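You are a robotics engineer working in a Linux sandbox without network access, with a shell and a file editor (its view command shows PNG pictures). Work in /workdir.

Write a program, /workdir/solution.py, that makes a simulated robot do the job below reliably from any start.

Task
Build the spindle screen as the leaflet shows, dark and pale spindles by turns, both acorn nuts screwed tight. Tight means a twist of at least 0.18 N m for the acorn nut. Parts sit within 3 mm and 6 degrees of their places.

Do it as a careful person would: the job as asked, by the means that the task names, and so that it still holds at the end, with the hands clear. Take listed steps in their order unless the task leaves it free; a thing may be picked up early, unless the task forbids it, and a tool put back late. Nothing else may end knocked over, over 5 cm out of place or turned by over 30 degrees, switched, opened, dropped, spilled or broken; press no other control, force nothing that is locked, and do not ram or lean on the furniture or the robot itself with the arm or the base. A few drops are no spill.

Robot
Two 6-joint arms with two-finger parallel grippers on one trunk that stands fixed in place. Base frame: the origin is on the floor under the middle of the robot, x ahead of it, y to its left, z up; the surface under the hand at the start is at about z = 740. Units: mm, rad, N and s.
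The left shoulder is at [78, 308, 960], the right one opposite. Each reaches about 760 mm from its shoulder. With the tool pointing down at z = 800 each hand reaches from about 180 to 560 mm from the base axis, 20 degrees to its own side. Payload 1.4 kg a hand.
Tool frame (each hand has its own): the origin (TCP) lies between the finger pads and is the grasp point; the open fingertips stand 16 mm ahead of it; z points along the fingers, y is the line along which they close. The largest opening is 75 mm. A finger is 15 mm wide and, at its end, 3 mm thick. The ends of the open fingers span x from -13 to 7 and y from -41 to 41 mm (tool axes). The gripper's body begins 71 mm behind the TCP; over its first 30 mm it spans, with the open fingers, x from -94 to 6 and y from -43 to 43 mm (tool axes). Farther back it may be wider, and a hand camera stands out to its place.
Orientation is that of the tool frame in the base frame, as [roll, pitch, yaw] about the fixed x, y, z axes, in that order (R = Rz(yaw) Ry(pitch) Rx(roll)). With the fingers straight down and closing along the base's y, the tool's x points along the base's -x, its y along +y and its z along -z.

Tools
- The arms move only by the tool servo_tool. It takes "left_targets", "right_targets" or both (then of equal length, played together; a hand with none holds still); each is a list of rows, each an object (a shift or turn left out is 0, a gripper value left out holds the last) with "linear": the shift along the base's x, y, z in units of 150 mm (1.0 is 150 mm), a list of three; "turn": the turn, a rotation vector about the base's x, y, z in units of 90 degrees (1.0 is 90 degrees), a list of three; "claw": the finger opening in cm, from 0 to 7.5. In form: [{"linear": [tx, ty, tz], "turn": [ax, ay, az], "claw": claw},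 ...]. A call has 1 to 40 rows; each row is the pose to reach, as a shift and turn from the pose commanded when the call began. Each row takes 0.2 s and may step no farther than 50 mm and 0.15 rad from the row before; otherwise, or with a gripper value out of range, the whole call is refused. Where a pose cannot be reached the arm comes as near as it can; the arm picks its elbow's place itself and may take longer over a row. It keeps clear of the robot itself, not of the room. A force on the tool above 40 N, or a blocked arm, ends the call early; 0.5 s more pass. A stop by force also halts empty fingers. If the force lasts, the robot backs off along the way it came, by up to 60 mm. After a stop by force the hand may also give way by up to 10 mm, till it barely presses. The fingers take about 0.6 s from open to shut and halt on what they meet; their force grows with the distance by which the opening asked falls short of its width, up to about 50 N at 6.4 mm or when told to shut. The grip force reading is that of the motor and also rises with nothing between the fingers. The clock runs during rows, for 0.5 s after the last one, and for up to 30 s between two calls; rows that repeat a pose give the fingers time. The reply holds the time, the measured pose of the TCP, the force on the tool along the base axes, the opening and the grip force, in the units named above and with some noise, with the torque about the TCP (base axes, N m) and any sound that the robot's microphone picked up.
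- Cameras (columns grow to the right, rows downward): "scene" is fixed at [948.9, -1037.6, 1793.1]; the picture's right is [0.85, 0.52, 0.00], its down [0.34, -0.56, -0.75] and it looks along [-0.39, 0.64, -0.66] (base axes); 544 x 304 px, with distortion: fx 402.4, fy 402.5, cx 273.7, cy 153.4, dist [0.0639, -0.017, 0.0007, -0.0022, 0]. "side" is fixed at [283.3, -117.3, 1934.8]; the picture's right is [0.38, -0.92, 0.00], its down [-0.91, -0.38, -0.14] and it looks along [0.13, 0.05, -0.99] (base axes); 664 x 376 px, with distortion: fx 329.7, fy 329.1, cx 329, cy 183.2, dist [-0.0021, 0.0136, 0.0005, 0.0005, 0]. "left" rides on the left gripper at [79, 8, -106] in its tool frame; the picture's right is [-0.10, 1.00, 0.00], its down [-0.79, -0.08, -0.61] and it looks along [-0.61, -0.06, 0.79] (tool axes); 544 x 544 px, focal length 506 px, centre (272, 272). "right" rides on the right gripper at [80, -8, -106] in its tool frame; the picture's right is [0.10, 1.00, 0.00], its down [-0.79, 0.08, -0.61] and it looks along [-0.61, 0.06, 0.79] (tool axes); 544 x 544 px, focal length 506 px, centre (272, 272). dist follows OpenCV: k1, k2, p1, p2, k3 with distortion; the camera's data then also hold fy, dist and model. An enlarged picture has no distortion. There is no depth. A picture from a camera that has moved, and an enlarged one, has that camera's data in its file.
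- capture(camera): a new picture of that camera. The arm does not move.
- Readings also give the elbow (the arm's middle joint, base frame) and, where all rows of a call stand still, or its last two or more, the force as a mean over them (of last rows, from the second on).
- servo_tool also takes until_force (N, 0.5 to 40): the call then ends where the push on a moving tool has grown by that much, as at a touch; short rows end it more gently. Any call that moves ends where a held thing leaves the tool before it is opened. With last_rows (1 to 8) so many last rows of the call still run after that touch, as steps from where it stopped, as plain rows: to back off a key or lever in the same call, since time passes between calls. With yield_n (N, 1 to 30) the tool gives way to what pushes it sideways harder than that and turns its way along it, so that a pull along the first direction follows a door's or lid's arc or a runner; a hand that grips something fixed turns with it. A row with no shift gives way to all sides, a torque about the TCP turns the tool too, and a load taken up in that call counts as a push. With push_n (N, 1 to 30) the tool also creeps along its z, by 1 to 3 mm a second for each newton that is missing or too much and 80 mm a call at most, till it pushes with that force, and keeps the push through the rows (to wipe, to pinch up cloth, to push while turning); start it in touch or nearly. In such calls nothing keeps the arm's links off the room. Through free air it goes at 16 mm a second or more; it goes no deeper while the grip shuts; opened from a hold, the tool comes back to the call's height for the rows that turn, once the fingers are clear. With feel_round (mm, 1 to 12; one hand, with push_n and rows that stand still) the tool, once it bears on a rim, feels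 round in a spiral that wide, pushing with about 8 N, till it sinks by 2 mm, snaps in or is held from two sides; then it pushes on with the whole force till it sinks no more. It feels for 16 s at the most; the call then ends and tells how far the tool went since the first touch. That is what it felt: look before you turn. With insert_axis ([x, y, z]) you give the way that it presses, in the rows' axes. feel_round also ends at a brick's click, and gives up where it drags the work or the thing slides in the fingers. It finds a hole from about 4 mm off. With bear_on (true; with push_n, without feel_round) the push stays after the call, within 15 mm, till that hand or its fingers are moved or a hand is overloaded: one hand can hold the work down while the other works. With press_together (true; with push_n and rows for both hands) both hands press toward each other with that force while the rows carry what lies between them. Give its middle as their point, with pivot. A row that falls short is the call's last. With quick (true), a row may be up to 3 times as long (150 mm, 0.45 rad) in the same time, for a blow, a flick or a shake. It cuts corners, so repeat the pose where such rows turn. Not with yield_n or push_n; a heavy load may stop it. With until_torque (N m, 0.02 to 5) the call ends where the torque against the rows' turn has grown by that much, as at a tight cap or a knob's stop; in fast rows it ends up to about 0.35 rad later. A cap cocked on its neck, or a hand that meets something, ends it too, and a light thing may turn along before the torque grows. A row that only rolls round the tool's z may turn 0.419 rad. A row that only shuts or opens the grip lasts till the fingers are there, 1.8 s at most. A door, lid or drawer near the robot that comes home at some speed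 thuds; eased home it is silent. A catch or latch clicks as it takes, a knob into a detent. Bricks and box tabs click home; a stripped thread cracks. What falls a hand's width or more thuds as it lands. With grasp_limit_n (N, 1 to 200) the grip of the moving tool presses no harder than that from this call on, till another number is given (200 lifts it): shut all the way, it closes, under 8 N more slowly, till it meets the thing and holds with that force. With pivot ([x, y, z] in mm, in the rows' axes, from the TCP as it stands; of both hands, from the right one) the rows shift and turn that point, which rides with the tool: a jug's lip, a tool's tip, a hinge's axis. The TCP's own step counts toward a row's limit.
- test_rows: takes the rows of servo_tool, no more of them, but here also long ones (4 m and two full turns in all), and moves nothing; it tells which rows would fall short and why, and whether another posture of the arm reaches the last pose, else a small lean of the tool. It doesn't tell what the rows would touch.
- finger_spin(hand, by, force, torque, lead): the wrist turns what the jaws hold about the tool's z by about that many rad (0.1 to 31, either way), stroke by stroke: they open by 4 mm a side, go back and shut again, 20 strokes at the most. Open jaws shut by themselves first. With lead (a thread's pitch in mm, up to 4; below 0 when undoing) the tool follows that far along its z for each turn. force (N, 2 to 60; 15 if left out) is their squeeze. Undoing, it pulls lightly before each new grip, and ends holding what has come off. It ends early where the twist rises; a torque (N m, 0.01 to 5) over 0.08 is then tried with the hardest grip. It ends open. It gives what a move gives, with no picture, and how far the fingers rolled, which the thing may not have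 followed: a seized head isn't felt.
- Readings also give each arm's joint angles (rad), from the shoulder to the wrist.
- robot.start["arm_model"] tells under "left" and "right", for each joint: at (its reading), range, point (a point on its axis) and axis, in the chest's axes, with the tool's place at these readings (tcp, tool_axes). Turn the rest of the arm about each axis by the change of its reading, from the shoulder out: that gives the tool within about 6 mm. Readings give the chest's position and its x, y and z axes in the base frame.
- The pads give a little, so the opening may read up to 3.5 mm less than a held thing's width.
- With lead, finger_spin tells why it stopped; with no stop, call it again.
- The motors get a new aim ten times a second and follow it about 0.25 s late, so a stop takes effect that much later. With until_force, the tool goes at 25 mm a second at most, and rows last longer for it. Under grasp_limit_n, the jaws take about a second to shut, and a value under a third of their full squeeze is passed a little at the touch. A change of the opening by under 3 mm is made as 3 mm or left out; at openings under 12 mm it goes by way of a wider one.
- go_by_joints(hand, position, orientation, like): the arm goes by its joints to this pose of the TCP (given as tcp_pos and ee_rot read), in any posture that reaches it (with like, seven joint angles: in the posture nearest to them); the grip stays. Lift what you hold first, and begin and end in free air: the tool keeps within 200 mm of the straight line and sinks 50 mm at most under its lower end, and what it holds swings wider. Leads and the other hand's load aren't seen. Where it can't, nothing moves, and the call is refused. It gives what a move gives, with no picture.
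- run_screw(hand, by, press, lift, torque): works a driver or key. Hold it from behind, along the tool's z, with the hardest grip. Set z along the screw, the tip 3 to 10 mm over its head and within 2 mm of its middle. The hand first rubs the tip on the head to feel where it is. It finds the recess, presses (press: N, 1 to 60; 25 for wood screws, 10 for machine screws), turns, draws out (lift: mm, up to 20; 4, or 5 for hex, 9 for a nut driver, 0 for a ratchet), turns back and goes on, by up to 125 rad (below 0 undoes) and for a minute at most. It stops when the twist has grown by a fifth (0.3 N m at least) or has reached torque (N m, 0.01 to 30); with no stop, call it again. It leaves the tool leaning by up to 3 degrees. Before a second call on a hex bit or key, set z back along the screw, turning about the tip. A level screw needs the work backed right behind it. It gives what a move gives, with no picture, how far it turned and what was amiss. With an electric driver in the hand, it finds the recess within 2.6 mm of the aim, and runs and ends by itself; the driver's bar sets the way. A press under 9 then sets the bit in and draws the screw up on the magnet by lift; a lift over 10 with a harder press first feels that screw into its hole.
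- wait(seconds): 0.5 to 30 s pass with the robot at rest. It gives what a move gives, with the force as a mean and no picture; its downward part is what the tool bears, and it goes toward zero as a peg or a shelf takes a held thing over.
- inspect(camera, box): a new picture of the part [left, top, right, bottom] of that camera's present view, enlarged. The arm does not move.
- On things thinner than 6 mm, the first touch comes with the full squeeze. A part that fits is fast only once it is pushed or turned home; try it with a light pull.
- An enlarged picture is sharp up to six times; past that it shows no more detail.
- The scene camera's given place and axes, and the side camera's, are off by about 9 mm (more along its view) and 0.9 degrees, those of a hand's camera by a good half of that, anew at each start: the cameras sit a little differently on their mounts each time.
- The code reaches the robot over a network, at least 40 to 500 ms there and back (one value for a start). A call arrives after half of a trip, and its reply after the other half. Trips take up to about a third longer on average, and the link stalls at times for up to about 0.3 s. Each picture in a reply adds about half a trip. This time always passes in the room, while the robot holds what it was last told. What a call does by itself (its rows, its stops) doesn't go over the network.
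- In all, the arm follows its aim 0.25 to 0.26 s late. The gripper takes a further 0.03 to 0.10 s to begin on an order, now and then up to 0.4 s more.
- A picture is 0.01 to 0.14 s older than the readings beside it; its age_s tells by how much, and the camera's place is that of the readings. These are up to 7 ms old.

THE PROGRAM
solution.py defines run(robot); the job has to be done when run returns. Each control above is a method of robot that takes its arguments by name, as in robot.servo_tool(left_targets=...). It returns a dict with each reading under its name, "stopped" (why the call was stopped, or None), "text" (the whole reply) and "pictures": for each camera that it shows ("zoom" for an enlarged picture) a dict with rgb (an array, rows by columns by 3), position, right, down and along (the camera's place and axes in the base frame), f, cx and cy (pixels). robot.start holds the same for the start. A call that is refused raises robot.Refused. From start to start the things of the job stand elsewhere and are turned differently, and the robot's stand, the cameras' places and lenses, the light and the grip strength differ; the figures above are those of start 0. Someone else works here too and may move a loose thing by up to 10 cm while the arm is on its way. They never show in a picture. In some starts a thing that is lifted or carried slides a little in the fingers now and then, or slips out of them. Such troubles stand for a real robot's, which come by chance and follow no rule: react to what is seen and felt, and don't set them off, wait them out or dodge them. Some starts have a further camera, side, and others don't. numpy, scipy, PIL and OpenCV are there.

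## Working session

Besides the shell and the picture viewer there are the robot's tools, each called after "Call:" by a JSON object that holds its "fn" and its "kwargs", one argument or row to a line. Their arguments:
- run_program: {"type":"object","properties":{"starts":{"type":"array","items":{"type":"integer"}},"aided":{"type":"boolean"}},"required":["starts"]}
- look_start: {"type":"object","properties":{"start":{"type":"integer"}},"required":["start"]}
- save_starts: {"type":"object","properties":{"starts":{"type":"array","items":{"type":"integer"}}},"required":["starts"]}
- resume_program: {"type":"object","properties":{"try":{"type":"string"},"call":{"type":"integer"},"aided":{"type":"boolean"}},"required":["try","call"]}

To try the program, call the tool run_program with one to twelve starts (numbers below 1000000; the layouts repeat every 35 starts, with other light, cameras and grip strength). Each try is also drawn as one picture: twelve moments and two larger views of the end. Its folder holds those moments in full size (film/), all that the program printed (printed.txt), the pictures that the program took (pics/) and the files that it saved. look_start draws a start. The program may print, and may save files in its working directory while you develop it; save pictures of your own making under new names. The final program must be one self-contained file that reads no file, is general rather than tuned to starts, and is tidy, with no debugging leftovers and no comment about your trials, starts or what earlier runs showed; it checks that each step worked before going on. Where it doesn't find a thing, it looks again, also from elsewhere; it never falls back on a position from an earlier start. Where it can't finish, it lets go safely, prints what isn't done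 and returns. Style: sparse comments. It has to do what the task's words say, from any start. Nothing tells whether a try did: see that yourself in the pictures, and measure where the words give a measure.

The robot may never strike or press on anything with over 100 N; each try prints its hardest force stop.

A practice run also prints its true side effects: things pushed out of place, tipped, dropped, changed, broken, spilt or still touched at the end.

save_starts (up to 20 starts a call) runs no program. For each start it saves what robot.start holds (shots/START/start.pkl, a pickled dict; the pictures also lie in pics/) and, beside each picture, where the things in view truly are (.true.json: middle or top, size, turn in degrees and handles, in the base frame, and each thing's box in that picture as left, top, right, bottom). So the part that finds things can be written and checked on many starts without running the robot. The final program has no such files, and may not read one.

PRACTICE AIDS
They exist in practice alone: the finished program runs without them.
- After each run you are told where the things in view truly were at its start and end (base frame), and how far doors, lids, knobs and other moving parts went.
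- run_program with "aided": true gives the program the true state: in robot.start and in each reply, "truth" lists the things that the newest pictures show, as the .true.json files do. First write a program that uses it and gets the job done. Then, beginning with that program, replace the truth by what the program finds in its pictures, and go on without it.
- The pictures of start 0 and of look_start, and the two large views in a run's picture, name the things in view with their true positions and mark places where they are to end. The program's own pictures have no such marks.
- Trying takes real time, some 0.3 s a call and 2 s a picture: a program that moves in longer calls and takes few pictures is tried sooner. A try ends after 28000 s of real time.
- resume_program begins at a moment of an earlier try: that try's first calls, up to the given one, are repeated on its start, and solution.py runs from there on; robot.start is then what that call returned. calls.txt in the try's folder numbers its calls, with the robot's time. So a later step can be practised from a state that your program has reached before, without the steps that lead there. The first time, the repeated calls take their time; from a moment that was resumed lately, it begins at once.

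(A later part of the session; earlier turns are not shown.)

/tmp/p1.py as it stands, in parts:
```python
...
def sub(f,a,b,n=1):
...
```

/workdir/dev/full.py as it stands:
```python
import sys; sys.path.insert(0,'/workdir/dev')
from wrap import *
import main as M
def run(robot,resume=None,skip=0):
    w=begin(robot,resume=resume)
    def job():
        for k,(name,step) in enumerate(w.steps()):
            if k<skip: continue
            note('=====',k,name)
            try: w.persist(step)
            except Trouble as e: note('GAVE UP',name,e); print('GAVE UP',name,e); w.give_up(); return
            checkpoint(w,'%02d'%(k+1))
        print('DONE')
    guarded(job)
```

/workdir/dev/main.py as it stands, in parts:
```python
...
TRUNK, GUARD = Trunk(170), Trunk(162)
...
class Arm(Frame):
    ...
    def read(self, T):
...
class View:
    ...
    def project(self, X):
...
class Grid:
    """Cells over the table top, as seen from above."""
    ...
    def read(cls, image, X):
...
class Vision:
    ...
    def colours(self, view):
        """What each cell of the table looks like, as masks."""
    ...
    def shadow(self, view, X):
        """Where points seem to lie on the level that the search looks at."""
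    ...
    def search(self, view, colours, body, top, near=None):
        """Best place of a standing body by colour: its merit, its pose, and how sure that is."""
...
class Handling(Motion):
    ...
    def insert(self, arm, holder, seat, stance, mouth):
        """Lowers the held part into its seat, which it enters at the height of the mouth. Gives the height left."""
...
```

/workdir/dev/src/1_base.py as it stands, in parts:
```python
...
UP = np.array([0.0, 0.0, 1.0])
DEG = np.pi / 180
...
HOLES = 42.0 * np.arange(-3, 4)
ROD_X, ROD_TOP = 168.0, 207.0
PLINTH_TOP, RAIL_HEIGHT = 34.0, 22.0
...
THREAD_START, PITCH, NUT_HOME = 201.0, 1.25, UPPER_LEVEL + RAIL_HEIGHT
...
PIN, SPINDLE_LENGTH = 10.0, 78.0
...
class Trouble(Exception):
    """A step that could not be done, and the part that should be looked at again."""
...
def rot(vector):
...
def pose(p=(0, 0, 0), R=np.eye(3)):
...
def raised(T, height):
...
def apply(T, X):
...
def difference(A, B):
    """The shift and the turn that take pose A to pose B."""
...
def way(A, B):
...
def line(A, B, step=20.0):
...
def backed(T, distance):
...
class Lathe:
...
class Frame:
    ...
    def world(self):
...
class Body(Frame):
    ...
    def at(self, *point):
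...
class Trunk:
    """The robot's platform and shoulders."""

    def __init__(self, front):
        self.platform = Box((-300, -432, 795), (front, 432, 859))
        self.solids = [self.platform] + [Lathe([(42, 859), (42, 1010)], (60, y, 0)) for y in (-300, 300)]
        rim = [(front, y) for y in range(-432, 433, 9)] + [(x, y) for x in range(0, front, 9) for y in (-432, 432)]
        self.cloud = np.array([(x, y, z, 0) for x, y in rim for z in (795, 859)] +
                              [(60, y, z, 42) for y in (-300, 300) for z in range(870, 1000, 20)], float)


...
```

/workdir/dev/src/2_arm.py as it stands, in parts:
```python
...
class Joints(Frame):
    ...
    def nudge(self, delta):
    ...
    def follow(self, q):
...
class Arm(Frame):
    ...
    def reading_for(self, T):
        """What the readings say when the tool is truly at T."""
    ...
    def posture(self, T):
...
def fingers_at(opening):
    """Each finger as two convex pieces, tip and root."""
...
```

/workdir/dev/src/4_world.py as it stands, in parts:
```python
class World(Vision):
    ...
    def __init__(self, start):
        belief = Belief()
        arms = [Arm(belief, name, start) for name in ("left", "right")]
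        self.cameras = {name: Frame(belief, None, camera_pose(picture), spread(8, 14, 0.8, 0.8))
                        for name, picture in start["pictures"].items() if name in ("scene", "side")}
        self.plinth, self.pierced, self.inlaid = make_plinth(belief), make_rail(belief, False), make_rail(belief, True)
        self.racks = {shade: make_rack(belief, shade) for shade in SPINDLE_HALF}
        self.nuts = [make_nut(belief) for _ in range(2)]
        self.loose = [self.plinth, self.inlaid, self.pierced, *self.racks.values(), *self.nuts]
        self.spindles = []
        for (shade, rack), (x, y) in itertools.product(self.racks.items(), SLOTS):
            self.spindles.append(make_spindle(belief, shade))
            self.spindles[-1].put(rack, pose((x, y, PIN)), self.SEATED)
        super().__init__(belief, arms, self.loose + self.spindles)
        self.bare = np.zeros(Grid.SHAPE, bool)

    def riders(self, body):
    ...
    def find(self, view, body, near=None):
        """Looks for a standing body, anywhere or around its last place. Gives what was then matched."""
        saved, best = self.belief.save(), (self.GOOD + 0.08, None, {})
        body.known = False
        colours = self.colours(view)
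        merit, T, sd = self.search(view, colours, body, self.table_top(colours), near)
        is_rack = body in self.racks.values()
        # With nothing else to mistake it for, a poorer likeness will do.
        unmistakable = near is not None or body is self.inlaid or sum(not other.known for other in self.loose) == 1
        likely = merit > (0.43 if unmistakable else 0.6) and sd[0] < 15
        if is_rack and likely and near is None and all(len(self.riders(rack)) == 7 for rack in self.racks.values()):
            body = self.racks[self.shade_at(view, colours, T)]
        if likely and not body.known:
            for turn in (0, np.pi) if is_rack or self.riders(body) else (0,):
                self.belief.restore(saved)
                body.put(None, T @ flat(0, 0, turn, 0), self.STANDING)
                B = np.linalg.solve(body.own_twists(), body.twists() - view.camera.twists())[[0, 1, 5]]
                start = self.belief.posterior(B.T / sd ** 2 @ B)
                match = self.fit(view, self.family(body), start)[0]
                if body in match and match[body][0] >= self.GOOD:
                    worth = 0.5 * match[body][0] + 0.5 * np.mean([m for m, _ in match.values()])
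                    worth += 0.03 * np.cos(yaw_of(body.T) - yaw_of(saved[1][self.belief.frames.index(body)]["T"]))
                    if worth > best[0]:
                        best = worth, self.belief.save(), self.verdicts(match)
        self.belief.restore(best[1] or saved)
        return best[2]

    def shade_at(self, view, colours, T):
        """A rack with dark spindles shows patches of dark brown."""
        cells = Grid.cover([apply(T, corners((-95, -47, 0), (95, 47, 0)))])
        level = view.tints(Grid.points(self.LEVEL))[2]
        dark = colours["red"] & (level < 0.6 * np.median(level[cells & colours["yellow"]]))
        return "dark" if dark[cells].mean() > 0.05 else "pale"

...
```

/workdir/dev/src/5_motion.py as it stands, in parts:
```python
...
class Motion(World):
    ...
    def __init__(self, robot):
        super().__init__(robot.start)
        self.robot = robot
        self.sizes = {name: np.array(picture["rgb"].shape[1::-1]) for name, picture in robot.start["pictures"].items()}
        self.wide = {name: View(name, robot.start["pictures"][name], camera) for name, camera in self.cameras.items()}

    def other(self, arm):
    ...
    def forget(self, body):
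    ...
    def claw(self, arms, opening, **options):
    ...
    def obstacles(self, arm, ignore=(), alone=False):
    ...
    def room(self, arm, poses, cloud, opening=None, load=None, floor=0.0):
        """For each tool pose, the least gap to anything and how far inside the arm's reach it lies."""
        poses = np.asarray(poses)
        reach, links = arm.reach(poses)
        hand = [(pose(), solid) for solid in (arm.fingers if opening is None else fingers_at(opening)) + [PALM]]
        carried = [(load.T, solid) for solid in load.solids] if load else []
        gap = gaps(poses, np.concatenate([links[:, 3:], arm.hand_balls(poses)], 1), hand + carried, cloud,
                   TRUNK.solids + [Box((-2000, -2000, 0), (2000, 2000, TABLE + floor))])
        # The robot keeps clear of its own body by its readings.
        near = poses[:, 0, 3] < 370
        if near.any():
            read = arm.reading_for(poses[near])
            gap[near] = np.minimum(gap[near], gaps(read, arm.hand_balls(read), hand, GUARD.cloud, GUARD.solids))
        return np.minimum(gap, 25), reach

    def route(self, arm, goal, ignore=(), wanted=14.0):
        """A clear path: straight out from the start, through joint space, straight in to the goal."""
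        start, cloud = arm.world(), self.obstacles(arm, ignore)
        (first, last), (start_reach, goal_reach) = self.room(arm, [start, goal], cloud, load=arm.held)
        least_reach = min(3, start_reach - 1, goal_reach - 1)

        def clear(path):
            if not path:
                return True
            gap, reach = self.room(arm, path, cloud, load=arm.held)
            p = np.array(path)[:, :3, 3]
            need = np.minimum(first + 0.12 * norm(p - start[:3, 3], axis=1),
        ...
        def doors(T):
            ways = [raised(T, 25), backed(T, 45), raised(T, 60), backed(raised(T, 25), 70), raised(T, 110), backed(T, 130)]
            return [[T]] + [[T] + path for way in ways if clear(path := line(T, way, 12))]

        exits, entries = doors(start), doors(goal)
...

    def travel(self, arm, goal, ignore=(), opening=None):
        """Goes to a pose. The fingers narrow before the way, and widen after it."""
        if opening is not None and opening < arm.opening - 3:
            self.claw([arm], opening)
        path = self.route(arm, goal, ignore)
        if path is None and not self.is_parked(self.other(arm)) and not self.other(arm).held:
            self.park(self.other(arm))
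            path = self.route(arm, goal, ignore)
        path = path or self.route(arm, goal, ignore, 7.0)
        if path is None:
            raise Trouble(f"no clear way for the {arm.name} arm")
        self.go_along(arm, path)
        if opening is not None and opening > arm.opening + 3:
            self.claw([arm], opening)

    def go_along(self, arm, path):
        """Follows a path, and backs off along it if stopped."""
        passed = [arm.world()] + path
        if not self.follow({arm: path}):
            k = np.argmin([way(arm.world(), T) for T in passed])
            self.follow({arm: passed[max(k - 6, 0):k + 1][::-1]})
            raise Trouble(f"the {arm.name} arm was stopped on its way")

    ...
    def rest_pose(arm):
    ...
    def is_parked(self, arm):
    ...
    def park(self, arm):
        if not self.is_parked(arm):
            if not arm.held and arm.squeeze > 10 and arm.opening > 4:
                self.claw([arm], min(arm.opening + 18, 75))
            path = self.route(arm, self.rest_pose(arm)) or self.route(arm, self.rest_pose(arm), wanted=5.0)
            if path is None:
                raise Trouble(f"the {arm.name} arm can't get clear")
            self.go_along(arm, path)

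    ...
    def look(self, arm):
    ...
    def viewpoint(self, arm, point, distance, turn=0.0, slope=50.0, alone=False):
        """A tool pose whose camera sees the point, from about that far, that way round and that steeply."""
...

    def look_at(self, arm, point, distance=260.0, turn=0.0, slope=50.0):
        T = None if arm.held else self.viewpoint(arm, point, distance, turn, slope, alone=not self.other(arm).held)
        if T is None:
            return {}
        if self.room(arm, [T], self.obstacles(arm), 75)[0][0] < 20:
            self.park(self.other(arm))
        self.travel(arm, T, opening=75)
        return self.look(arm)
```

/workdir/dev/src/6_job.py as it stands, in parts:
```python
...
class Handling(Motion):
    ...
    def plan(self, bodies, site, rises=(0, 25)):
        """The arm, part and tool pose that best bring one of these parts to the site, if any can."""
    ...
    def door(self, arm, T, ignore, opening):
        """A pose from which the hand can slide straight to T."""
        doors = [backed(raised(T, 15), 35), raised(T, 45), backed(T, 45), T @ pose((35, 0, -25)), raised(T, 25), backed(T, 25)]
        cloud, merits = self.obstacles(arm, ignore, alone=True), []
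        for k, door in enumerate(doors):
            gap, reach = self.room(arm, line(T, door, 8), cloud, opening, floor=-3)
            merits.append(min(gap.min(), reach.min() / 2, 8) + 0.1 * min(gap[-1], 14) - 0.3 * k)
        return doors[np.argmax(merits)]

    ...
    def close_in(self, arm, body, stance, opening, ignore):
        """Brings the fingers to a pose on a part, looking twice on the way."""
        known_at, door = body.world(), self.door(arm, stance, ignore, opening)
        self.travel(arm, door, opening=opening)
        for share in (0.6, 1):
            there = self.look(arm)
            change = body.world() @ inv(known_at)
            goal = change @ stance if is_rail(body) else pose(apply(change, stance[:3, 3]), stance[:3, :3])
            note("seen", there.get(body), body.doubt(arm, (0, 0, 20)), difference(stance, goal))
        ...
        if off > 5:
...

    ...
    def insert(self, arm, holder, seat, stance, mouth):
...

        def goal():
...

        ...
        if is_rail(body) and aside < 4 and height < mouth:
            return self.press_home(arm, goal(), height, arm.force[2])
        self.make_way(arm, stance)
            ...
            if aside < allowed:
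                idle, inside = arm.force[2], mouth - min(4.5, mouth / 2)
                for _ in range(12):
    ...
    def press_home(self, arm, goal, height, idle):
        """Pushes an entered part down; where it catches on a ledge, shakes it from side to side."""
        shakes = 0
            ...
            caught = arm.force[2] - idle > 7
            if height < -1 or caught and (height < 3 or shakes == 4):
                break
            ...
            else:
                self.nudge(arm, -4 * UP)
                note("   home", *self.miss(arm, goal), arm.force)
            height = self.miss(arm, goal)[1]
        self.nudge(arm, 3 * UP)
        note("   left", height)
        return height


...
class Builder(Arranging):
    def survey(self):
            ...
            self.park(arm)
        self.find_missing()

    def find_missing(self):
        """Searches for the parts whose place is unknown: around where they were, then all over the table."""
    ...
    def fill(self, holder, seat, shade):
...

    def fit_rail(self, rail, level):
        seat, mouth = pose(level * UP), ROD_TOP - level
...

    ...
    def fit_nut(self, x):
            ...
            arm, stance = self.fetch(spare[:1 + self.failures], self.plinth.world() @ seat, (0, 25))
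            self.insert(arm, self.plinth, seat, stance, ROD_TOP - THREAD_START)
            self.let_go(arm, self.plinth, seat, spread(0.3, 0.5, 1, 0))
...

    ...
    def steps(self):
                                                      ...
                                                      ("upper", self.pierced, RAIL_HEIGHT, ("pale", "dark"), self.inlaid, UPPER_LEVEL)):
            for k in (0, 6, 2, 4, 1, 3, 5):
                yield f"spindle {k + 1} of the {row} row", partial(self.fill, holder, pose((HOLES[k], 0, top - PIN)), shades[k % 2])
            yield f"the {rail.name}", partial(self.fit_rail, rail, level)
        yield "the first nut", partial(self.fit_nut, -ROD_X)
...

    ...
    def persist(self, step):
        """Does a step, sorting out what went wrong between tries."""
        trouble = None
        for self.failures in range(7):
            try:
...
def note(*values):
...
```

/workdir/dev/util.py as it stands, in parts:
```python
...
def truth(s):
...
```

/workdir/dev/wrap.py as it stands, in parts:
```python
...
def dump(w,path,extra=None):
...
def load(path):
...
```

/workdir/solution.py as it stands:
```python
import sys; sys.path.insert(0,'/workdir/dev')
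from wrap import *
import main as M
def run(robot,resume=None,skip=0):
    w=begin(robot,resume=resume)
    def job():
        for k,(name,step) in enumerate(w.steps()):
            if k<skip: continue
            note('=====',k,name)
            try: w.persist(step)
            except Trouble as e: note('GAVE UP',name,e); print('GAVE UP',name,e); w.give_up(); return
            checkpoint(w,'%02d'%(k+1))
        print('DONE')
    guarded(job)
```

```bash
cd /workdir; cp dev/full.py solution.py
cat > /tmp/a.py <<'E'
import re,glob,numpy as np
rows=[]
for f in sorted(glob.glob('/workdir/runs/02[23]_*/log.txt')):
    step='';idle=0
    for l in open(f):
        if '=====' in l: step=l.split('=====')[1].strip()
        m=re.search(r' (down|push|home) (.*)\[(.*)\]',l)
        if m and 'set down' not in l:
            v=[float(x) for x in m[2].split()]; F=[float(x) for x in m[3].split()]
            if m[1]=='down': idle=F[2]
            else: rows.append(('spindle' if 'spindle' in step else 'rail' if 'rail' in step else 'nut',m[1],v[-2],v[-1],F[2]-idle))
for kind in('spindle','rail','nut'):
    R=np.array([r[2:] for r in rows if r[0]==kind and r[1]=='home'])
    for lo,hi in((-9,-2),(-2,-1.5),(-1.5,-1),(-1,-0.5),(-.5,0),(0,.5),(.5,1),(1,2),(2,3),(3,5),(5,9),(9,15),(15,30)):
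        k=(R[:,1]>=lo)&(R[:,1]<hi)
        if k.any(): print(kind,lo,hi,k.sum(),'F pct',np.percentile(R[k,2],[10,50,90,100]).round(1),'aside',np.percentile(R[k,0],[50,90]).round(1))
E
python /tmp/a.py
```

```text
spindle -9 -2 9 F pct [ 6.  11.3 13.7 14.6] aside [1.2 2.1]
spindle -2 -1.5 54 F pct [ 6.4 10.  13.2 14.1] aside [1.  2.2]
spindle -1.5 -1 125 F pct [ 4.3  8.2 11.6 20. ] aside [0.9 2.1]
spindle -1 -0.5 131 F pct [ 2.4  7.1 10.7 16.6] aside [0.8 1.7]
spindle -0.5 0 75 F pct [-0.3  1.8  8.4 13.5] aside [0.7 1.4]
spindle 0 0.5 85 F pct [-0.6  0.6  3.8  8.3] aside [0.7 1.5]
spindle 0.5 1 61 F pct [-1.   0.1  1.   1.9] aside [0.6 1.2]
spindle 1 2 48 F pct [-0.8  0.2  1.4  1.8] aside [0.6 1.1]
spindle 2 3 5 F pct [0.  0.2 0.5 0.6] aside [0.7 1.1]
spindle 3 5 1 F pct [1.8 1.8 1.8 1.8] aside [0.7 0.7]
rail -9 -2 1 F pct [11.5 11.5 11.5 11.5] aside [2. 2.]
rail -2 -1.5 8 F pct [ 8.6 10.6 12.3 13.1] aside [1.5 2.3]
rail -1.5 -1 16 F pct [ 5.1  9.4 12.2 13.5] aside [1.3 2.6]
rail -1 -0.5 19 F pct [3.2 6.4 8.2 8.8] aside [1.  1.5]
rail -0.5 0 14 F pct [0.7 3.9 5.4 5.7] aside [1.1 1.5]
rail 0 0.5 4 F pct [0.4 1.6 2.3 2.5] aside [0.7 0.9]
rail 0.5 1 9 F pct [-1.1  0.3  4.8 14.5] aside [1.2 1.5]
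rail 1 2 13 F pct [-0.3  0.9  6.2  8.9] aside [1.2 1.7]
rail 2 3 9 F pct [-1.   0.3  3.3  6.1] aside [0.6 1.1]
rail 3 5 22 F pct [-0.8  0.1  1.8  3.5] aside [0.9 1.3]
rail 5 9 38 F pct [-1.   0.1  1.6  2.6] aside [0.8 1.7]
rail 9 15 59 F pct [-1.3 -0.1  1.2  2.9] aside [0.8 1.4]
rail 15 30 119 F pct [-1.2  0.1  1.3  3.2] aside [0.9 1.6]
nut -2 -1.5 1 F pct [13.4 13.4 13.4 13.4] aside [1.1 1.1]
nut -1.5 -1 14 F pct [10.3 11.4 13.4 14. ] aside [0.8 2.1]
nut -1 -0.5 15 F pct [ 6.5  8.2 12.5 16. ] aside [0.6 1.1]
nut -0.5 0 20 F pct [ 4.9  6.1  9.2 14.3] aside [0.5 1.1]
nut 0 0.5 10 F pct [ 1.5  3.7  7.5 11. ] aside [0.8 1.5]
nut 0.5 1 1 F pct [6.9 6.9 6.9 6.9] aside [1.9 1.9]
```

```bash
cd /workdir; cat > /tmp/b.py <<'E'
import re,glob
for f in sorted(glob.glob('/workdir/runs/023_*/log.txt')):
    t=open(f).read()
    if '===== 20' not in t: continue
    t=t.split('===== 20')[1].split('===== 21')[0]; out=[]; cur=[]
    for l in t.split('\n'):
        if 'proof' in l: cur.append(float(l.split('proof')[1].split()[1]))
        elif cur and ('stroke' in l or 'TIGHT' in l): out.append('%.2f/%d'%(max(cur),len(cur))); cur=[]
        if 'TIGHT' in l: out.append('|')
    print(f.split('/')[-2],' '.join(out),'crack' in open(f).read())
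E
python /tmp/b.py
cat > /tmp/c.py <<'E'
import pickle,numpy as np
R=pickle.load(open('/tmp/fs1.pkl','rb'))+pickle.load(open('/tmp/fs2.pkl','rb'))
for name in('pierced rail','inlaid rail'):
    for what in (name,):
        A=np.array([(r[7],r[8],r[10],r[11],r[12]) for r in R if r[3]==name and r[5]==what],float)
        print(name,'true',len(A)); print(np.nanpercentile(A,[0,2,10,50,90,100],axis=0).round(2))
    print('wrong with match>0.36')
    for r in R:
        if r[3]==name and r[5]!=name and r[8]>0.36: print('  ',r)
print('true but near the edge'); 
for r in R:
    if r[3]==r[5] and r[12]<25 and not r[4]: print('  ',r)
E
python /tmp/c.py
```

```text
023_start1085 | 0.32/2 | 0.46/2 | False
023_start1087 | 0.41/2 | 0.28/13 0.31/13 | False
023_start1088 | 0.34/2 | 0.34/7 | False
023_start1089 | 0.35/3 | 0.39/5 | False
023_start1090 | 0.36/1 | 0.34/2 | False
023_start1092 | 0.33/3 | 0.32/13 | False
023_start1093 | 0.36/2 | 0.32/1 | False
023_start1100 | 0.31/13 | 0.36/12 | False
023_start1101 | 0.31/13 | 0.41/8 | False
023_start1118 | 0.33/2 | 0.32/13 | False
pierced rail true 189
[[ 3.60e-01  6.20e-01  8.50e-01  0.00e+00 -9.00e+00]
 [ 4.10e-01  7.00e-01  9.40e-01  3.00e-02  2.40e+01]
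 [ 5.50e-01  7.90e-01  1.00e+00  1.20e-01  5.40e+01]
 [ 8.60e-01  9.70e-01  1.00e+00  7.20e-01  1.74e+02]
 [ 9.80e-01  1.00e+00  1.00e+00  1.00e+00  2.01e+02]
 [ 1.00e+00  1.00e+00  1.00e+00  1.00e+00  2.19e+02]]
wrong with match>0.36
   (1051, 12, 'right', 'pierced rail', True, 'inlaid rail', 7, 0.46, 0.45, 83, 0.0, 0.18, 131, [335.0, -16.0])
   (1059, 7, 'left', 'pierced rail', True, 'inlaid rail', 4, 0.43, 0.43, 63, 0.0, 0.05, 114, [280.0, 7.0])
   (1060, 7, 'left', 'pierced rail', True, 'none', 43, 0.39, 0.42, 64, 0.49, 0.26, 117, [317.0, -64.0])
   (1060, 12, 'right', 'pierced rail', True, 'none', 44, 0.37, 0.52, 45, 0.5, 0.01, 252, [454.0, -79.0])
   (1066, 12, 'right', 'pierced rail', True, 'inlaid rail', 3, 0.4, 0.43, 122, 0.0, 0.3, 71, [219.0, -281.0])
   (1069, 6, 'left', 'pierced rail', False, 'none', 42, 0.37, 0.76, 40, 1.0, 0.13, 147, [306.0, 36.0])
   (1069, 6, 'left', 'pierced rail', True, 'none', 42, 0.37, 0.76, 40, 1.0, 0.13, 147, [306.0, 36.0])
   (1085, 12, 'right', 'pierced rail', False, 'none', 194, 0.64, 0.37, 201, 1.0, 0.78, -9, [231.0, -257.0])
   (1089, 7, 'left', 'pierced rail', True, 'inlaid rail', 7, 0.5, 0.46, 104, 0.0, 0.26, 129, [294.0, 149.0])
   (1089, 12, 'right', 'pierced rail', True, 'inlaid rail', 1, 0.45, 0.63, 51, 0.0, 0.02, 135, [301.0, 145.0])
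   (1090, 7, 'left', 'pierced rail', False, 'none', 200, 0.56, 0.46, 140, 1.0, 0.67, -12, [233.0, 228.0])
   (1090, 7, 'left', 'pierced rail', True, 'none', 200, 0.56, 0.47, 140, 1.0, 0.67, -12, [233.0, 228.0])
   (1090, 10, 'right', 'pierced rail', False, 'none', 173, 0.61, 0.37, 212, 0.81, 0.56, -12, [241.0, -83.0])
   (1090, 10, 'right', 'pierced rail', True, 'none', 173, 0.61, 0.38, 212, 0.81, 0.56, -12, [241.0, -83.0])
   (1101, 2, 'scene', 'pierced rail', False, 'none', 462, 0.64, 0.4, 114, 1.0, 1.0, -12, [388.0, -709.0])
   (1101, 12, 'right', 'pierced rail', True, 'inlaid rail', 2, 0.37, 0.51, 136, 0.0, 0.35, 57, [216.0, -283.0])
   (1118, 7, 'left', 'pierced rail', True, 'inlaid rail', 4, 0.46, 0.44, 86, 0.0, 0.19, 105, [351.0, 64.0])
inlaid rail true 205
[[ 3.500e-01  0.000e+00  0.000e+00  0.000e+00 -3.000e+00]
 [ 3.900e-01  4.100e-01  0.000e+00  2.000e-02  1.224e+01]
 [ 5.100e-01  4.800e-01  0.000e+00  1.600e-01  3.000e+01]
 [ 7.000e-01  8.300e-01  0.000e+00  8.200e-01  9.000e+01]
 [ 8.700e-01  9.900e-01  0.000e+00  1.000e+00  1.278e+02]
 [ 9.100e-01  1.000e+00  1.000e-02  1.000e+00  1.380e+02]]
wrong with match>0.36
   (1059, 9, 'right', 'inlaid rail', False, 'none', 476, 0.37, 0.48, 120, 0.0, 0.81, 456, [687.0, 248.0])
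   (1059, 9, 'right', 'inlaid rail', True, 'none', 476, 0.37, 0.51, 119, 0.0, 0.81, 456, [687.0, 248.0])
   (1060, 4, 'left', 'inlaid rail', True, 'none', 167, 0.39, 0.64, 72, 1.0, 0.47, 204, [409.0, -239.0])
   (1061, 1, 'side', 'inlaid rail', False, 'pierced rail', 3, 0.51, 0.66, 148, 1.0, 1.0, 78, [283.0, -48.0])
   (1061, 12, 'right', 'inlaid rail', True, 'pierced rail', 1, 0.39, 0.54, 67, 1.0, 0.1, 114, [281.0, -60.0])
   (1061, 14, 'side', 'inlaid rail', True, 'pierced rail', 1, 0.52, 0.65, 148, 1.0, 1.0, 117, [281.0, -60.0])
   (1061, 17, 'right', 'inlaid rail', True, 'pierced rail', 1, 0.44, 0.79, 110, 1.0, 0.35, 120, [281.0, -60.0])
   (1061, 25, 'left', 'inlaid rail', True, 'none', 75, 0.41, 0.52, 109, 1.0, 0.82, 111, [269.0, 14.0])
   (1061, 33, 'left', 'inlaid rail', False, 'none', 773, 0.43, 0.47, 58, 0.0, 0.47, 111, [773.0, 537.0])
   (1061, 33, 'left', 'inlaid rail', True, 'none', 773, 0.43, 0.48, 58, 0.0, 0.47, 111, [773.0, 537.0])
   (1067, 9, 'right', 'inlaid rail', False, 'none', 459, 0.35, 0.41, 131, 0.0, 0.97, 302, [588.0, 384.0])
   (1074, 10, 'right', 'inlaid rail', True, 'none', 36, 0.69, 0.91, 106, 0.0, 0.91, 87, [240.0, 83.0])
   (1076, 7, 'left', 'inlaid rail', True, 'pierced rail', 1, 0.43, 0.55, 86, 1.0, 0.18, 147, [271.0, 121.0])
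   (1085, 4, 'left', 'inlaid rail', True, 'pierced rail', 6, 0.42, 0.37, 124, 1.0, 0.53, 210, [444.0, -84.0])
   (1085, 6, 'left', 'inlaid rail', True, 'pierced rail', 9, 0.35, 0.62, 159, 1.0, 0.11, 204, [438.0, -87.0])
   (1085, 11, 'right', 'inlaid rail', True, 'none', 124, 0.48, 0.69, 49, 1.0, 0.16, 189, [424.0, 33.0])
   (1087, 12, 'right', 'inlaid rail', True, 'pierced rail', 5, 0.43, 0.47, 66, 1.0, 0.08, 183, [433.0, -11.0])
   (1088, 6, 'left', 'inlaid rail', True, 'none', 28, 0.39, 0.48, 150, 1.0, 0.13, 192, [354.0, 125.0])
   (1089, 4, 'left', 'inlaid rail', True, 'pierced rail', 0, 0.49, 0.74, 135, 1.0, 0.53, 196, [361.0, 159.0])
   (1091, 4, 'left', 'inlaid rail', True, 'none', 32, 0.41, 0.43, 98, 1.0, 0.62, 147, [298.0, -141.0])
   (1091, 9, 'right', 'inlaid rail', True, 'pierced rail', 5, 0.42, 0.43, 78, 1.0, 0.22, 147, [296.0, -117.0])
   (1096, 1, 'side', 'inlaid rail', False, 'pierced rail', 3, 0.49, 0.57, 148, 1.0, 1.0, 51, [272.0, -50.0])
   (1096, 12, 'right', 'inlaid rail', False, 'pierced rail', 3, 0.36, 0.49, 61, 1.0, 0.05, 114, [280.0, -58.0])
   (1096, 14, 'side', 'inlaid rail', False, 'pierced rail', 2, 0.49, 0.57, 150, 1.0, 1.0, 114, [278.0, -57.0])
   (1096, 17, 'right', 'inlaid rail', False, 'pierced rail', 3, 0.46, 0.78, 107, 1.0, 0.34, 114, [280.0, -57.0])
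   (1096, 27, 'right', 'inlaid rail', False, 'pierced rail', 5, 0.45, 0.44, 84, 1.0, 0.19, 120, [278.0, -59.0])
   (1096, 32, 'right', 'inlaid rail', False, 'pierced rail', 2, 0.47, 0.87, 106, 1.0, 0.33, 120, [280.0, -57.0])
   (1101, 5, 'left', 'inlaid rail', True, 'pierced rail', 12, 0.49, 0.42, 148, 1.0, 0.5, 48, [210.0, 170.0])
true but near the edge
   (1061, 2, 'scene', 'inlaid rail', False, 'inlaid rail', 5, 0.55, 0.49, 150, 0.0, 1.0, 15, [181.0, -9.0])
   (1061, 5, 'left', 'inlaid rail', False, 'inlaid rail', 11, 0.47, 0.69, 191, 0.0, 0.83, 18, [184.0, -24.0])
   (1061, 10, 'right', 'inlaid rail', False, 'inlaid rail', 1, 0.59, 0.89, 219, 0.0, 0.81, 18, [184.0, -16.0])
   (1061, 13, 'scene', 'inlaid rail', False, 'inlaid rail', 2, 0.59, 0.66, 150, 0.0, 0.98, 15, [181.0, -17.0])
   (1061, 14, 'side', 'inlaid rail', False, 'inlaid rail', 6, 0.39, 0.0, 0, nan, 0.0, 12, [177.0, -18.0])
   (1061, 27, 'right', 'inlaid rail', False, 'inlaid rail', 1, 0.47, 0.99, 49, 0.0, 0.12, 24, [182.0, -16.0])
   (1066, 1, 'side', 'pierced rail', False, 'pierced rail', 5, 0.57, 0.65, 56, 0.85, 0.5, -9, [212.0, 166.0])
   (1069, 1, 'side', 'inlaid rail', False, 'inlaid rail', 5, 0.75, 0.78, 49, 0.0, 0.48, -3, [185.0, -0.0])
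   (1076, 1, 'side', 'inlaid rail', False, 'inlaid rail', 1, 0.78, 0.86, 56, 0.0, 0.87, 18, [187.0, 17.0])
   (1096, 2, 'scene', 'inlaid rail', False, 'inlaid rail', 1, 0.58, 0.64, 153, 0.0, 1.0, 12, [178.0, -13.0])
   (1096, 10, 'right', 'inlaid rail', False, 'inlaid rail', 9, 0.57, 0.94, 196, 0.0, 0.78, 9, [174.0, -9.0])
   (1096, 13, 'scene', 'inlaid rail', False, 'inlaid rail', 0, 0.57, 0.75, 153, 0.0, 0.99, 18, [184.0, -13.0])
   (1100, 1, 'side', 'pierced rail', False, 'pierced rail', 2, 0.63, 0.7, 122, 1.0, 1.0, 18, [229.0, 77.0])
   (1100, 2, 'scene', 'pierced rail', False, 'pierced rail', 1, 0.7, 1.0, 122, 1.0, 1.0, 24, [232.0, 78.0])
   (1100, 5, 'left', 'pierced rail', False, 'pierced rail', 1, 0.55, 0.94, 233, 1.0, 0.72, 24, [232.0, 83.0])
   (1100, 10, 'right', 'pierced rail', False, 'pierced rail', 1, 0.64, 1.0, 249, 1.0, 0.85, 24, [232.0, 82.0])
```

```bash
cd /workdir; cat > /tmp/a.py <<'E'
import sys; sys.path.insert(0,'/workdir/dev')
from wrap import *
ims=[]
for run,n in(('023_start1091',1),('023_start1091',2),('023_start1089',1),('023_start1089',2),('023_start1096',1),('023_start1100',1)):
    w,v=load('/workdir/runs/%s/ov/%03d.pkl'%(run,n)); ref,_=pickle.load(open('/workdir/runs/%s/ck_05.pkl'%run,'rb'))
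    v=ref.wide[v.name]; im=cv2.resize((255*(v.rgb/255.)**0.6).astype(np.uint8),None,fx=2,fy=2,interpolation=cv2.INTER_CUBIC)
    for (x,y),col in(((0,0),(0,255,0)),((-50,0),(255,0,0)),((50,0),(0,200,255))):
        for z in range(850,1900,40):
            p=v.project(np.array([[x,y,z]],float))[0][0]*2
            if abs(p).max()<3000: cv2.circle(im,(int(p[0]),int(p[1])),2,col,-1)
    ims.append(cv2.resize(im,(800,450)))
cv2.imwrite('/tmp/m.png',np.vstack([np.hstack(ims[k:k+2]) for k in(0,2,4)])[...,::-1])
E
python /tmp/a.py
```

```text
(no output)
```

View /tmp/m.png

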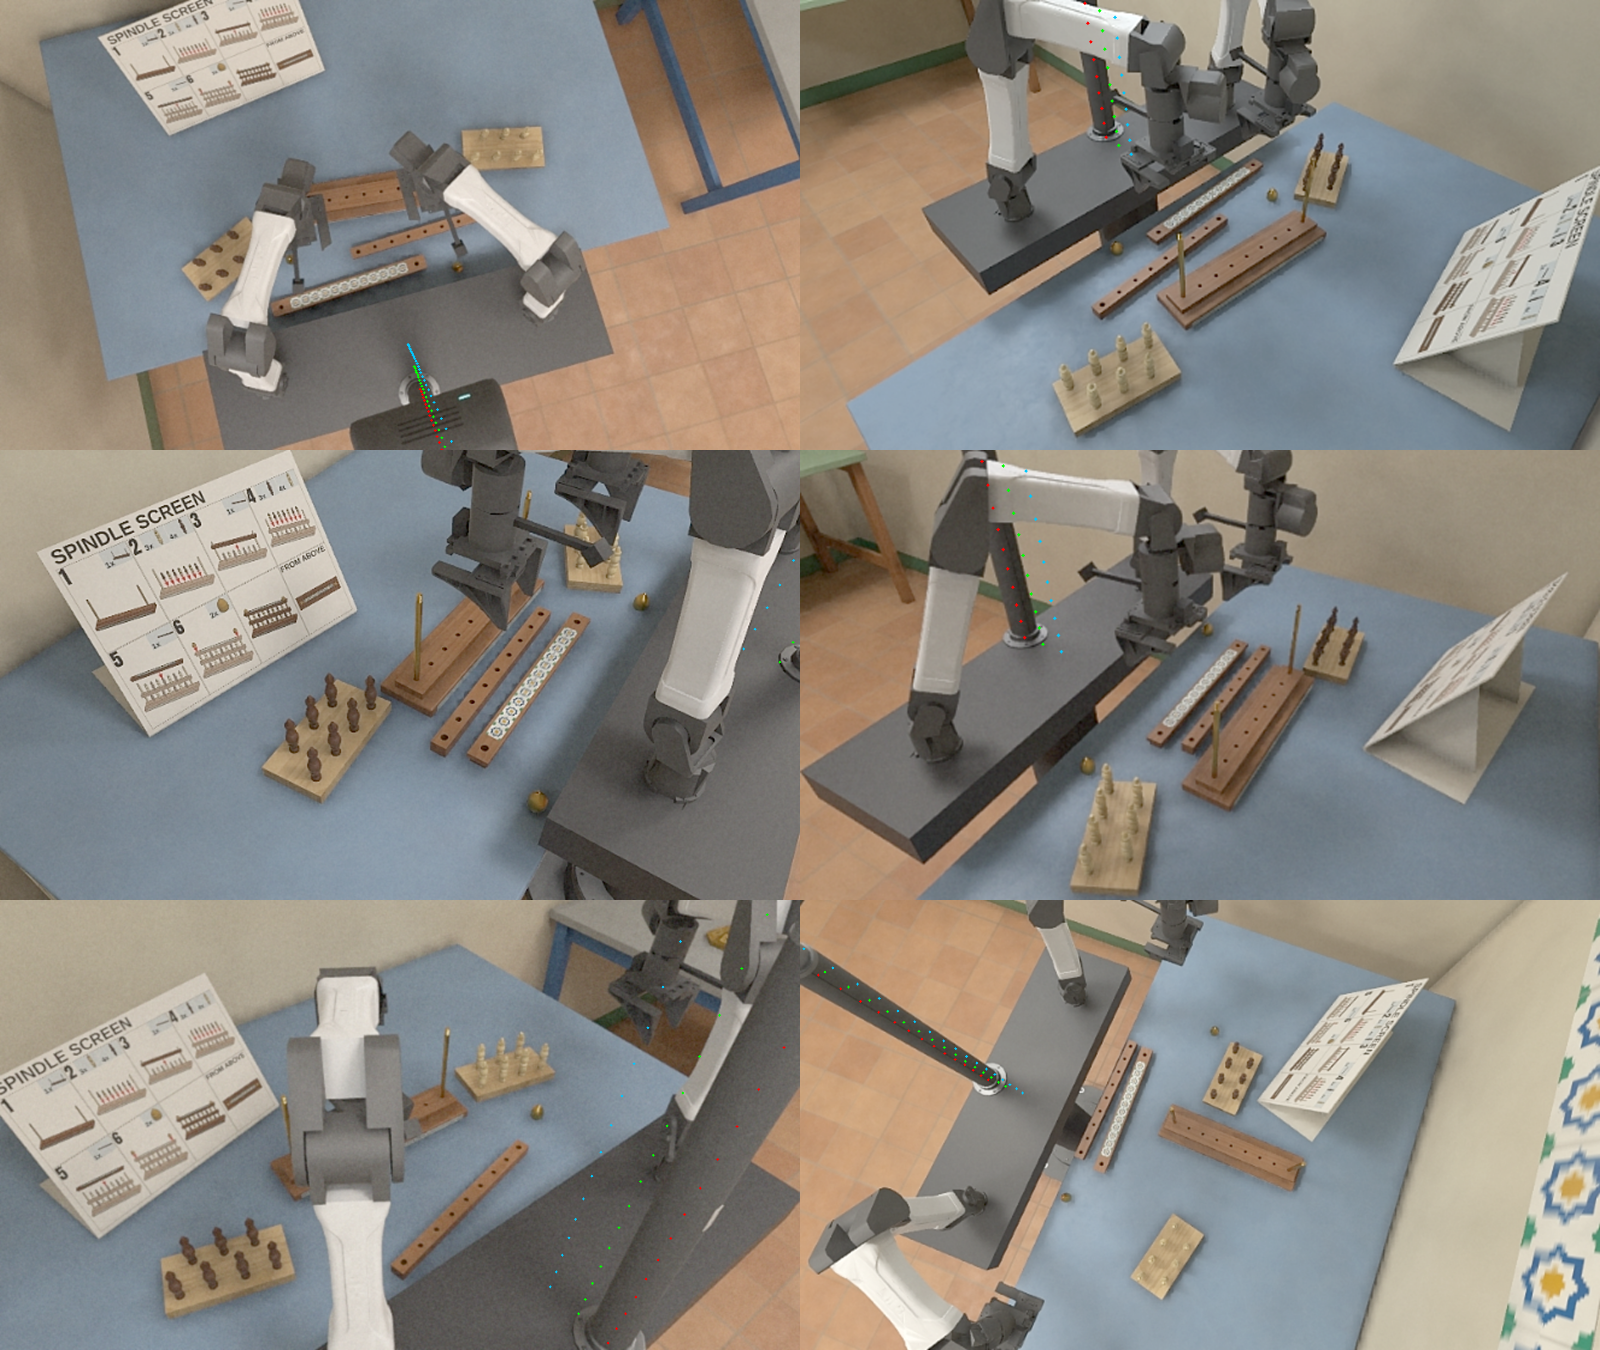

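```bash
cd /workdir; rm -rf /tmp/src_v4; cp -r dev/src /tmp/src_v4; cat > /tmp/p4.py <<'E'
exec(open('/tmp/p1.py').read().split("sub('1_base.py'")[0])
sub('2_arm.py' if False else '1_base.py','''    """The robot's platform and shoulders."""''','''    """The robot's platform, shoulders and mast."""''')
sub('1_base.py','''        self.solids = [self.platform] + [Lathe([(42, 859), (42, 1010)], (60, y, 0)) for y in (-300, 300)]
''','''        posts = [(60, -300, 1010, 42), (60, 300, 1010, 42), (-45, 0, 1500, 52)]
        self.solids = [self.platform] + [Lathe([(r, 859), (r, top)], (x, y, 0)) for x, y, top, r in posts]
''')
sub('1_base.py','''[(60, y, z, 42) for y in (-300, 300) for z in range(870, 1000, 20)], float)''','''[(x, y, z, r) for x, y, top, r in posts for z in range(870, top - 10, 20)], float)''')

sub('4_world.py','[self.plinth, self.inlaid, self.pierced, *self.racks','[self.plinth, self.pierced, self.inlaid, *self.racks')
sub('4_world.py','''(self.GOOD + 0.08, None, {})''','''(self.GOOD + (0.16 if body is self.pierced else 0.08), None, {})''')
sub('4_world.py','''        if is_rack and likely and''','''        if body in (self.pierced, self.inlaid):
            likely = likely and self.rail_at(view, colours, T) is body
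        if is_rack and likely and''')
sub('4_world.py','''    def shade_at(self''','''    def rail_at(self, view, colours, T):
        """The pierced rail shows bare wood along the middle of its top."""
        X = self.shadow(view, apply(T, [(x, y, RAIL_HEIGHT) for x in range(-135, 136, 5) for y in (-3, 0, 3)]))
        seen = Grid.read(sum(colours.values()) > 0, X)
        if seen.mean() < 0.15:
            return None
        return self.pierced if Grid.read(colours["red"], X)[seen].mean() > 0.5 else self.inlaid

    def shade_at(self''')

sub('5_motion.py','''        self.robot = robot
''','''        self.robot, self.dead_ends = robot, []
''')
sub('5_motion.py','''        return np.minimum(gap, 25), reach
''','''        # Poses like one that the arm has failed to get to are a last resort.
        for T in (T for owner, T in self.dead_ends if owner is arm):
            like = (norm(poses[:, :3, 3] - T[:3, 3], axis=1) < 60) & ((poses * T)[:, :3, :3].sum((1, 2)) > 2.85)
            gap[like] = np.minimum(gap[like], 1.7)
        return np.minimum(gap, 25), reach
''')
sub('5_motion.py','''    def route(self, arm, goal, ignore=(), wanted=14.0):''','''    def route(self, arm, goal, wanted=14.0):''')
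sub('5_motion.py','''self.obstacles(arm, ignore)
        (first''','''self.obstacles(arm)
        (first''')
sub('5_motion.py','''            return [[T]] + [[T] + path for way in ways if clear(path := line(T, way, 12))]
''','''            paths = [line(T, end, 12) for end in ways]
            for k in range(8 if wanted < 10 else 0):
                aside = pose(rot(k * 45 * DEG * UP) @ (40, 0, 10)) @ T
                paths.append(line(T, aside, 12) + line(aside, raised(aside, 100), 12))
            return [[T]] + [[T] + path for path in paths if clear(path)]
''')
s=open('/workdir/dev/src/5_motion.py').read()
a=s.index('    def travel('); b=s.index('    def go_along(')
s=s[:a]+'''    def try_travel(self, arm, goal, opening=None):
        """Goes to a pose, if there is a way. The fingers narrow before the way, and widen after it."""
        if opening is not None and opening < arm.opening - 3:
            self.claw([arm], opening)
        path = self.route(arm, goal)
        if path is None and not self.is_parked(self.other(arm)) and not self.other(arm).held:
            self.park(self.other(arm))
            path = self.route(arm, goal)
        path = path or self.route(arm, goal, 7.0)
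        if path is None:
            note("NO WAY", arm.name, goal[:3, 3])
            self.dead_ends.append((arm, goal))
            return False
        self.go_along(arm, path)
        if opening is not None and opening > arm.opening + 3:
            self.claw([arm], opening)
        return True

    def travel(self, arm, goal, opening=None):
        if not self.try_travel(arm, goal, opening):
            raise Trouble(f"there is no clear way for the {arm.name} arm")

'''+s[b:]
a=s.index('    def look_at(')
s=s[:a]+'''    def look_at(self, arm, point, distance=260.0, turn=0.0, slope=50.0):
        for _ in range(0 if arm.held else 3):
            T = self.viewpoint(arm, point, distance, turn, slope, alone=not self.other(arm).held)
            if T is None:
                break
            if self.room(arm, [T], self.obstacles(arm), 75)[0][0] < 20:
                self.park(self.other(arm))
            if self.try_travel(arm, T, 75):
                return self.look(arm)
        return {}


'''
open('/workdir/dev/src/5_motion.py','w').write(s)
sub('5_motion.py','''            self.follow({arm: passed[max(k - 6, 0):k + 1][::-1]})
''','''            note("STOPPED", arm.name, k, len(path), arm.world()[:3, 3], np.degrees(arm.posture(arm.world())))
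            self.dead_ends.append((arm, passed[min(k + 2, len(path))]))
            self.follow({arm: passed[max(k - 6, 0):k + 1][::-1]})
''')
sub('5_motion.py','self.route(arm, self.rest_pose(arm), wanted=5.0)','self.route(arm, self.rest_pose(arm), 5.0)')

sub('6_job.py','''T @ pose((35, 0, -25)), raised(T, 25), backed(T, 25)]''','''T @ pose((35, 0, -25)), raised(T, 25),
                 backed(T, 25), pose((20, 0, 30)) @ T]''')
sub('6_job.py','self.travel(arm, door, opening=opening)','self.travel(arm, door, opening)')
sub('6_job.py','''        """Pushes an entered part down; where it catches on a ledge, shakes it from side to side."""''','''        """Lowers an entered part till it all but rests; where it catches on a ledge, shakes it from side to side."""''')
sub('6_job.py','if height < -1 or caught and','if height < 1.5 or caught and')
sub('6_job.py','''                self.nudge(arm, -4 * UP)
''','''                self.nudge(arm, -np.clip(height - 0.7, 1.5, 4) * UP)
''')
sub('6_job.py','''        self.nudge(arm, 3 * UP)
        note("   left"''','''        if arm.force[2] - idle > 4:
            self.nudge(arm, 3 * UP)
        note("   left"''')
s=open('/workdir/dev/src/6_job.py').read().replace('press_home','lower_home'); open('/workdir/dev/src/6_job.py','w').write(s)
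sub('6_job.py','''self.insert(arm, self.plinth, seat, stance, ROD_TOP - THREAD_START)''','''self.insert(arm, self.plinth, raised(seat, -2), stance, ROD_TOP - THREAD_START + 2)''')
sub('6_job.py','''idle, inside = arm.force[2], mouth - min(4.5, mouth / 2)''','''idle, inside = arm.force[2], mouth - (4.5 if mouth > 9 else 3)''')
sub('6_job.py','''    def fit_rail(self''','''    def check_row(self, holder, places):
        """Sees that all spindles of a row still stand, and fills any gap."""
        for seat, shade in places:
            self.fill(holder, seat, shade)
        unseen = [body for body in self.riders(holder) if body in self.spindles]
        for arm in itertools.islice(itertools.cycle(self.arms[::-1] if self.is_parked(self.arms[0]) else self.arms), 4):
            there = self.look_at(arm, np.mean([spindle.at(0, 0, 40) for spindle in unseen], 0), 330, self.random.uniform(-20, 20), 35)
            unseen = [spindle for spindle in unseen if not there.get(spindle)]
            note("ROW", len(unseen))
            if not unseen:
                return
        raise Trouble(f"a {unseen[0].name} is missing from its row", unseen[0])

    def fit_rail(self''')
sub('6_job.py','''            for k in (0, 6, 2, 4, 1, 3, 5):
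                yield f"spindle {k + 1} of the {row} row", partial(self.fill, holder, pose((HOLES[k], 0, top - PIN)), shades[k % 2])
''','''            places = [(pose((x, 0, top - PIN)), shades[k % 2]) for k, x in enumerate(HOLES)]
            for k in (0, 6, 2, 4, 1, 3, 5):
                yield f"spindle {k + 1} of the {row} row", partial(self.fill, holder, *places[k])
            yield f"checking the {row} row", partial(self.check_row, holder, places)
''')
sub('6_job.py','''        self.find_missing()
        if self.riders''','''        # A trouble that keeps coming back may lie in a part that was mistaken.
        for body in [self.pierced, self.inlaid, *self.nuts] if self.failures == 3 else ():
            if body.known and body.parent is None:
                self.forget(body)
        self.find_missing()
        if self.riders''')
sub('6_job.py','''        trouble = None
        for self.failures''','''        trouble, self.dead_ends = None, []
        for self.failures''')
E
python /tmp/p4.py && sh dev/build.sh && cat > /tmp/a.py <<'E'
import sys; sys.path.insert(0,'/workdir/dev')
from wrap import *
w,n=pickle.load(open('/workdir/runs/023_start1091/ck_19.pkl','rb')); w.dead_ends=[]
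R=w.arms[1]; R.read(R.reading_for(w.rest_pose(R)))
nut=w.nuts[0]; site=w.plinth.world()@pose((ROD_X,0,THREAD_START))
w.failures=0
for k in range(3):
    c=w.plan([nut],site)
    if not c: break
    arm,b,st=c
    door=w.door(arm,st,[nut],43); print(difference(st,door).round(2))
    arm.opening=43; arm.fingers=fingers_at(43)
    for wanted in(14,7):
        t=time.process_time(); p=w.route(arm,door,wanted); print(wanted,p and len(p),time.process_time()-t)
    w.dead_ends.append((arm,door))
E
python /tmp/a.py; python - <<'E'
import sys; sys.path.insert(0,'/workdir/dev')
from wrap import *
LAY=pickle.load(open('/workdir/dev/lay.pkl','rb'))
for run in sorted(glob.glob('/workdir/runs/02[023]_*')):
    try: w,_=pickle.load(open(run+'/ck_01.pkl','rb'))
    except Exception: continue
    s=int(run.split('start')[1])%35; G=(w.plinth.at()-truth(s)['plinth'][:3,3])[:2]
    N=[(n.at()[:2]-G).round() for n in w.nuts]
    print(s,np.round(LAY[s]['nuts']).tolist(),np.array(N).tolist()); LAY[s]['nuts']=N
print({s:len(LAY[s]['nuts']) for s in range(35) if len(LAY[s]['nuts'])!=2})
pickle.dump(LAY,open('/workdir/dev/lay.pkl','wb'))
E
```

```text
[0 0s] plan nut 7.22 ('left', [-0.48, -0.13, -0.87, -0.0, 0.0, 21.0])
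[ 0.  0. 25.  0.  0.  0.]
14 None 2.006348536
7 None 2.0814223970000003
[0 0s] plan nut 0.31 ('left', [-0.17, -0.0, -0.98, -0.0, 0.0, 21.0])
[ 6.08  0.   49.47  0.    0.    0.  ]
14 70 0.19771829299999943
7 64 0.2757694010000007
[0 0s] plan nut -0.07 ('left', [-0.17, 0.04, -0.98, -0.0, 0.0, 21.0])
[ 0.  0. 45.  0.  0.  0.]
14 None 1.81388662
7 None 2.028300455
0 [[386.0, 142.0], [316.0, -341.0]] [[387.0, 141.0], [317.0, -342.0]]
11 [[366.0, -335.0], [365.0, 102.0]] [[367.0, 104.0], [365.0, -333.0]]
15 [[441.0, 386.0], [237.0, -216.0]] [[439.0, 385.0], [239.0, -218.0]]
16 [[310.0, -176.0], [251.0, 233.0]] [[261.0, 237.0], [316.0, -172.0]]
26 [[249, -177], [288, 386]] [[249.0, -179.0], [287.0, 383.0]]
33 [[366.0, 325.0], [300.0, -197.0]] [[366.0, 322.0], [300.0, -198.0]]
1 [[269.0, 172.0], [275.0, -246.0]] [[271.0, 174.0], [274.0, -243.0]]
9 [[219.0, -236.0], [234.0, 265.0]] [[217.0, -232.0], [235.0, 265.0]]
10 [[328.0, 229.0], [366.0, -395.0]] [[331.0, 231.0], [364.0, -394.0]]
16 [[261.0, 237.0], [316.0, -172.0]] [[316.0, -172.0], [260.0, 238.0]]
17 [[185.0, -163.0]] [[183.0, 452.0], [177.0, -169.0]]
19 [[207.0, 308.0], [272.0, -177.0]] [[204.0, 306.0], [273.0, -179.0]]
24 [[249.0, -216.0], [250.0, 289.0]] [[251.0, 302.0], [244.0, -212.0]]
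26 [[249.0, -179.0], [287.0, 383.0]] [[247.0, -180.0], [288.0, 383.0]]
32 [[281.0, 136.0], [257.0, -418.0]] [[283.0, 136.0], [255.0, -418.0]]
0 [[387.0, 141.0], [317.0, -342.0]] [[316.0, -340.0], [388.0, 141.0]]
2 [[410.0, 360.0], [345.0, -277.0]] [[408.0, 357.0], [353.0, -264.0]]
3 [[261.0, -108.0], [298.0, 460.0]] [[261.0, -107.0], [301.0, 459.0]]
4 [[224.0, -144.0]] [[219.0, -147.0], [195.0, 350.0]]
5 [[305.0, -235.0], [331.0, 332.0]] [[329.0, 330.0], [307.0, -237.0]]
6 [[200.0, -174.0], [319.0, 214.0]] [[198.0, -169.0], [320.0, 213.0]]
7 [[435.0, 419.0], [281.0, -128.0]] [[435.0, 418.0], [283.0, -138.0]]
8 [[411.0, 186.0], [343.0, -339.0]] [[411.0, 184.0], [346.0, -339.0]]
11 [[367.0, 104.0], [365.0, -333.0]] [[366.0, -334.0], [367.0, 103.0]]
15 [[439.0, 385.0], [239.0, -218.0]] [[440.0, 385.0], [238.0, -218.0]]
16 [[316.0, -172.0], [260.0, 238.0]] [[260.0, 237.0], [316.0, -173.0]]
33 [[366.0, 322.0], [300.0, -198.0]] [[365.0, 322.0], [300.0, -198.0]]
{23: 1}
```

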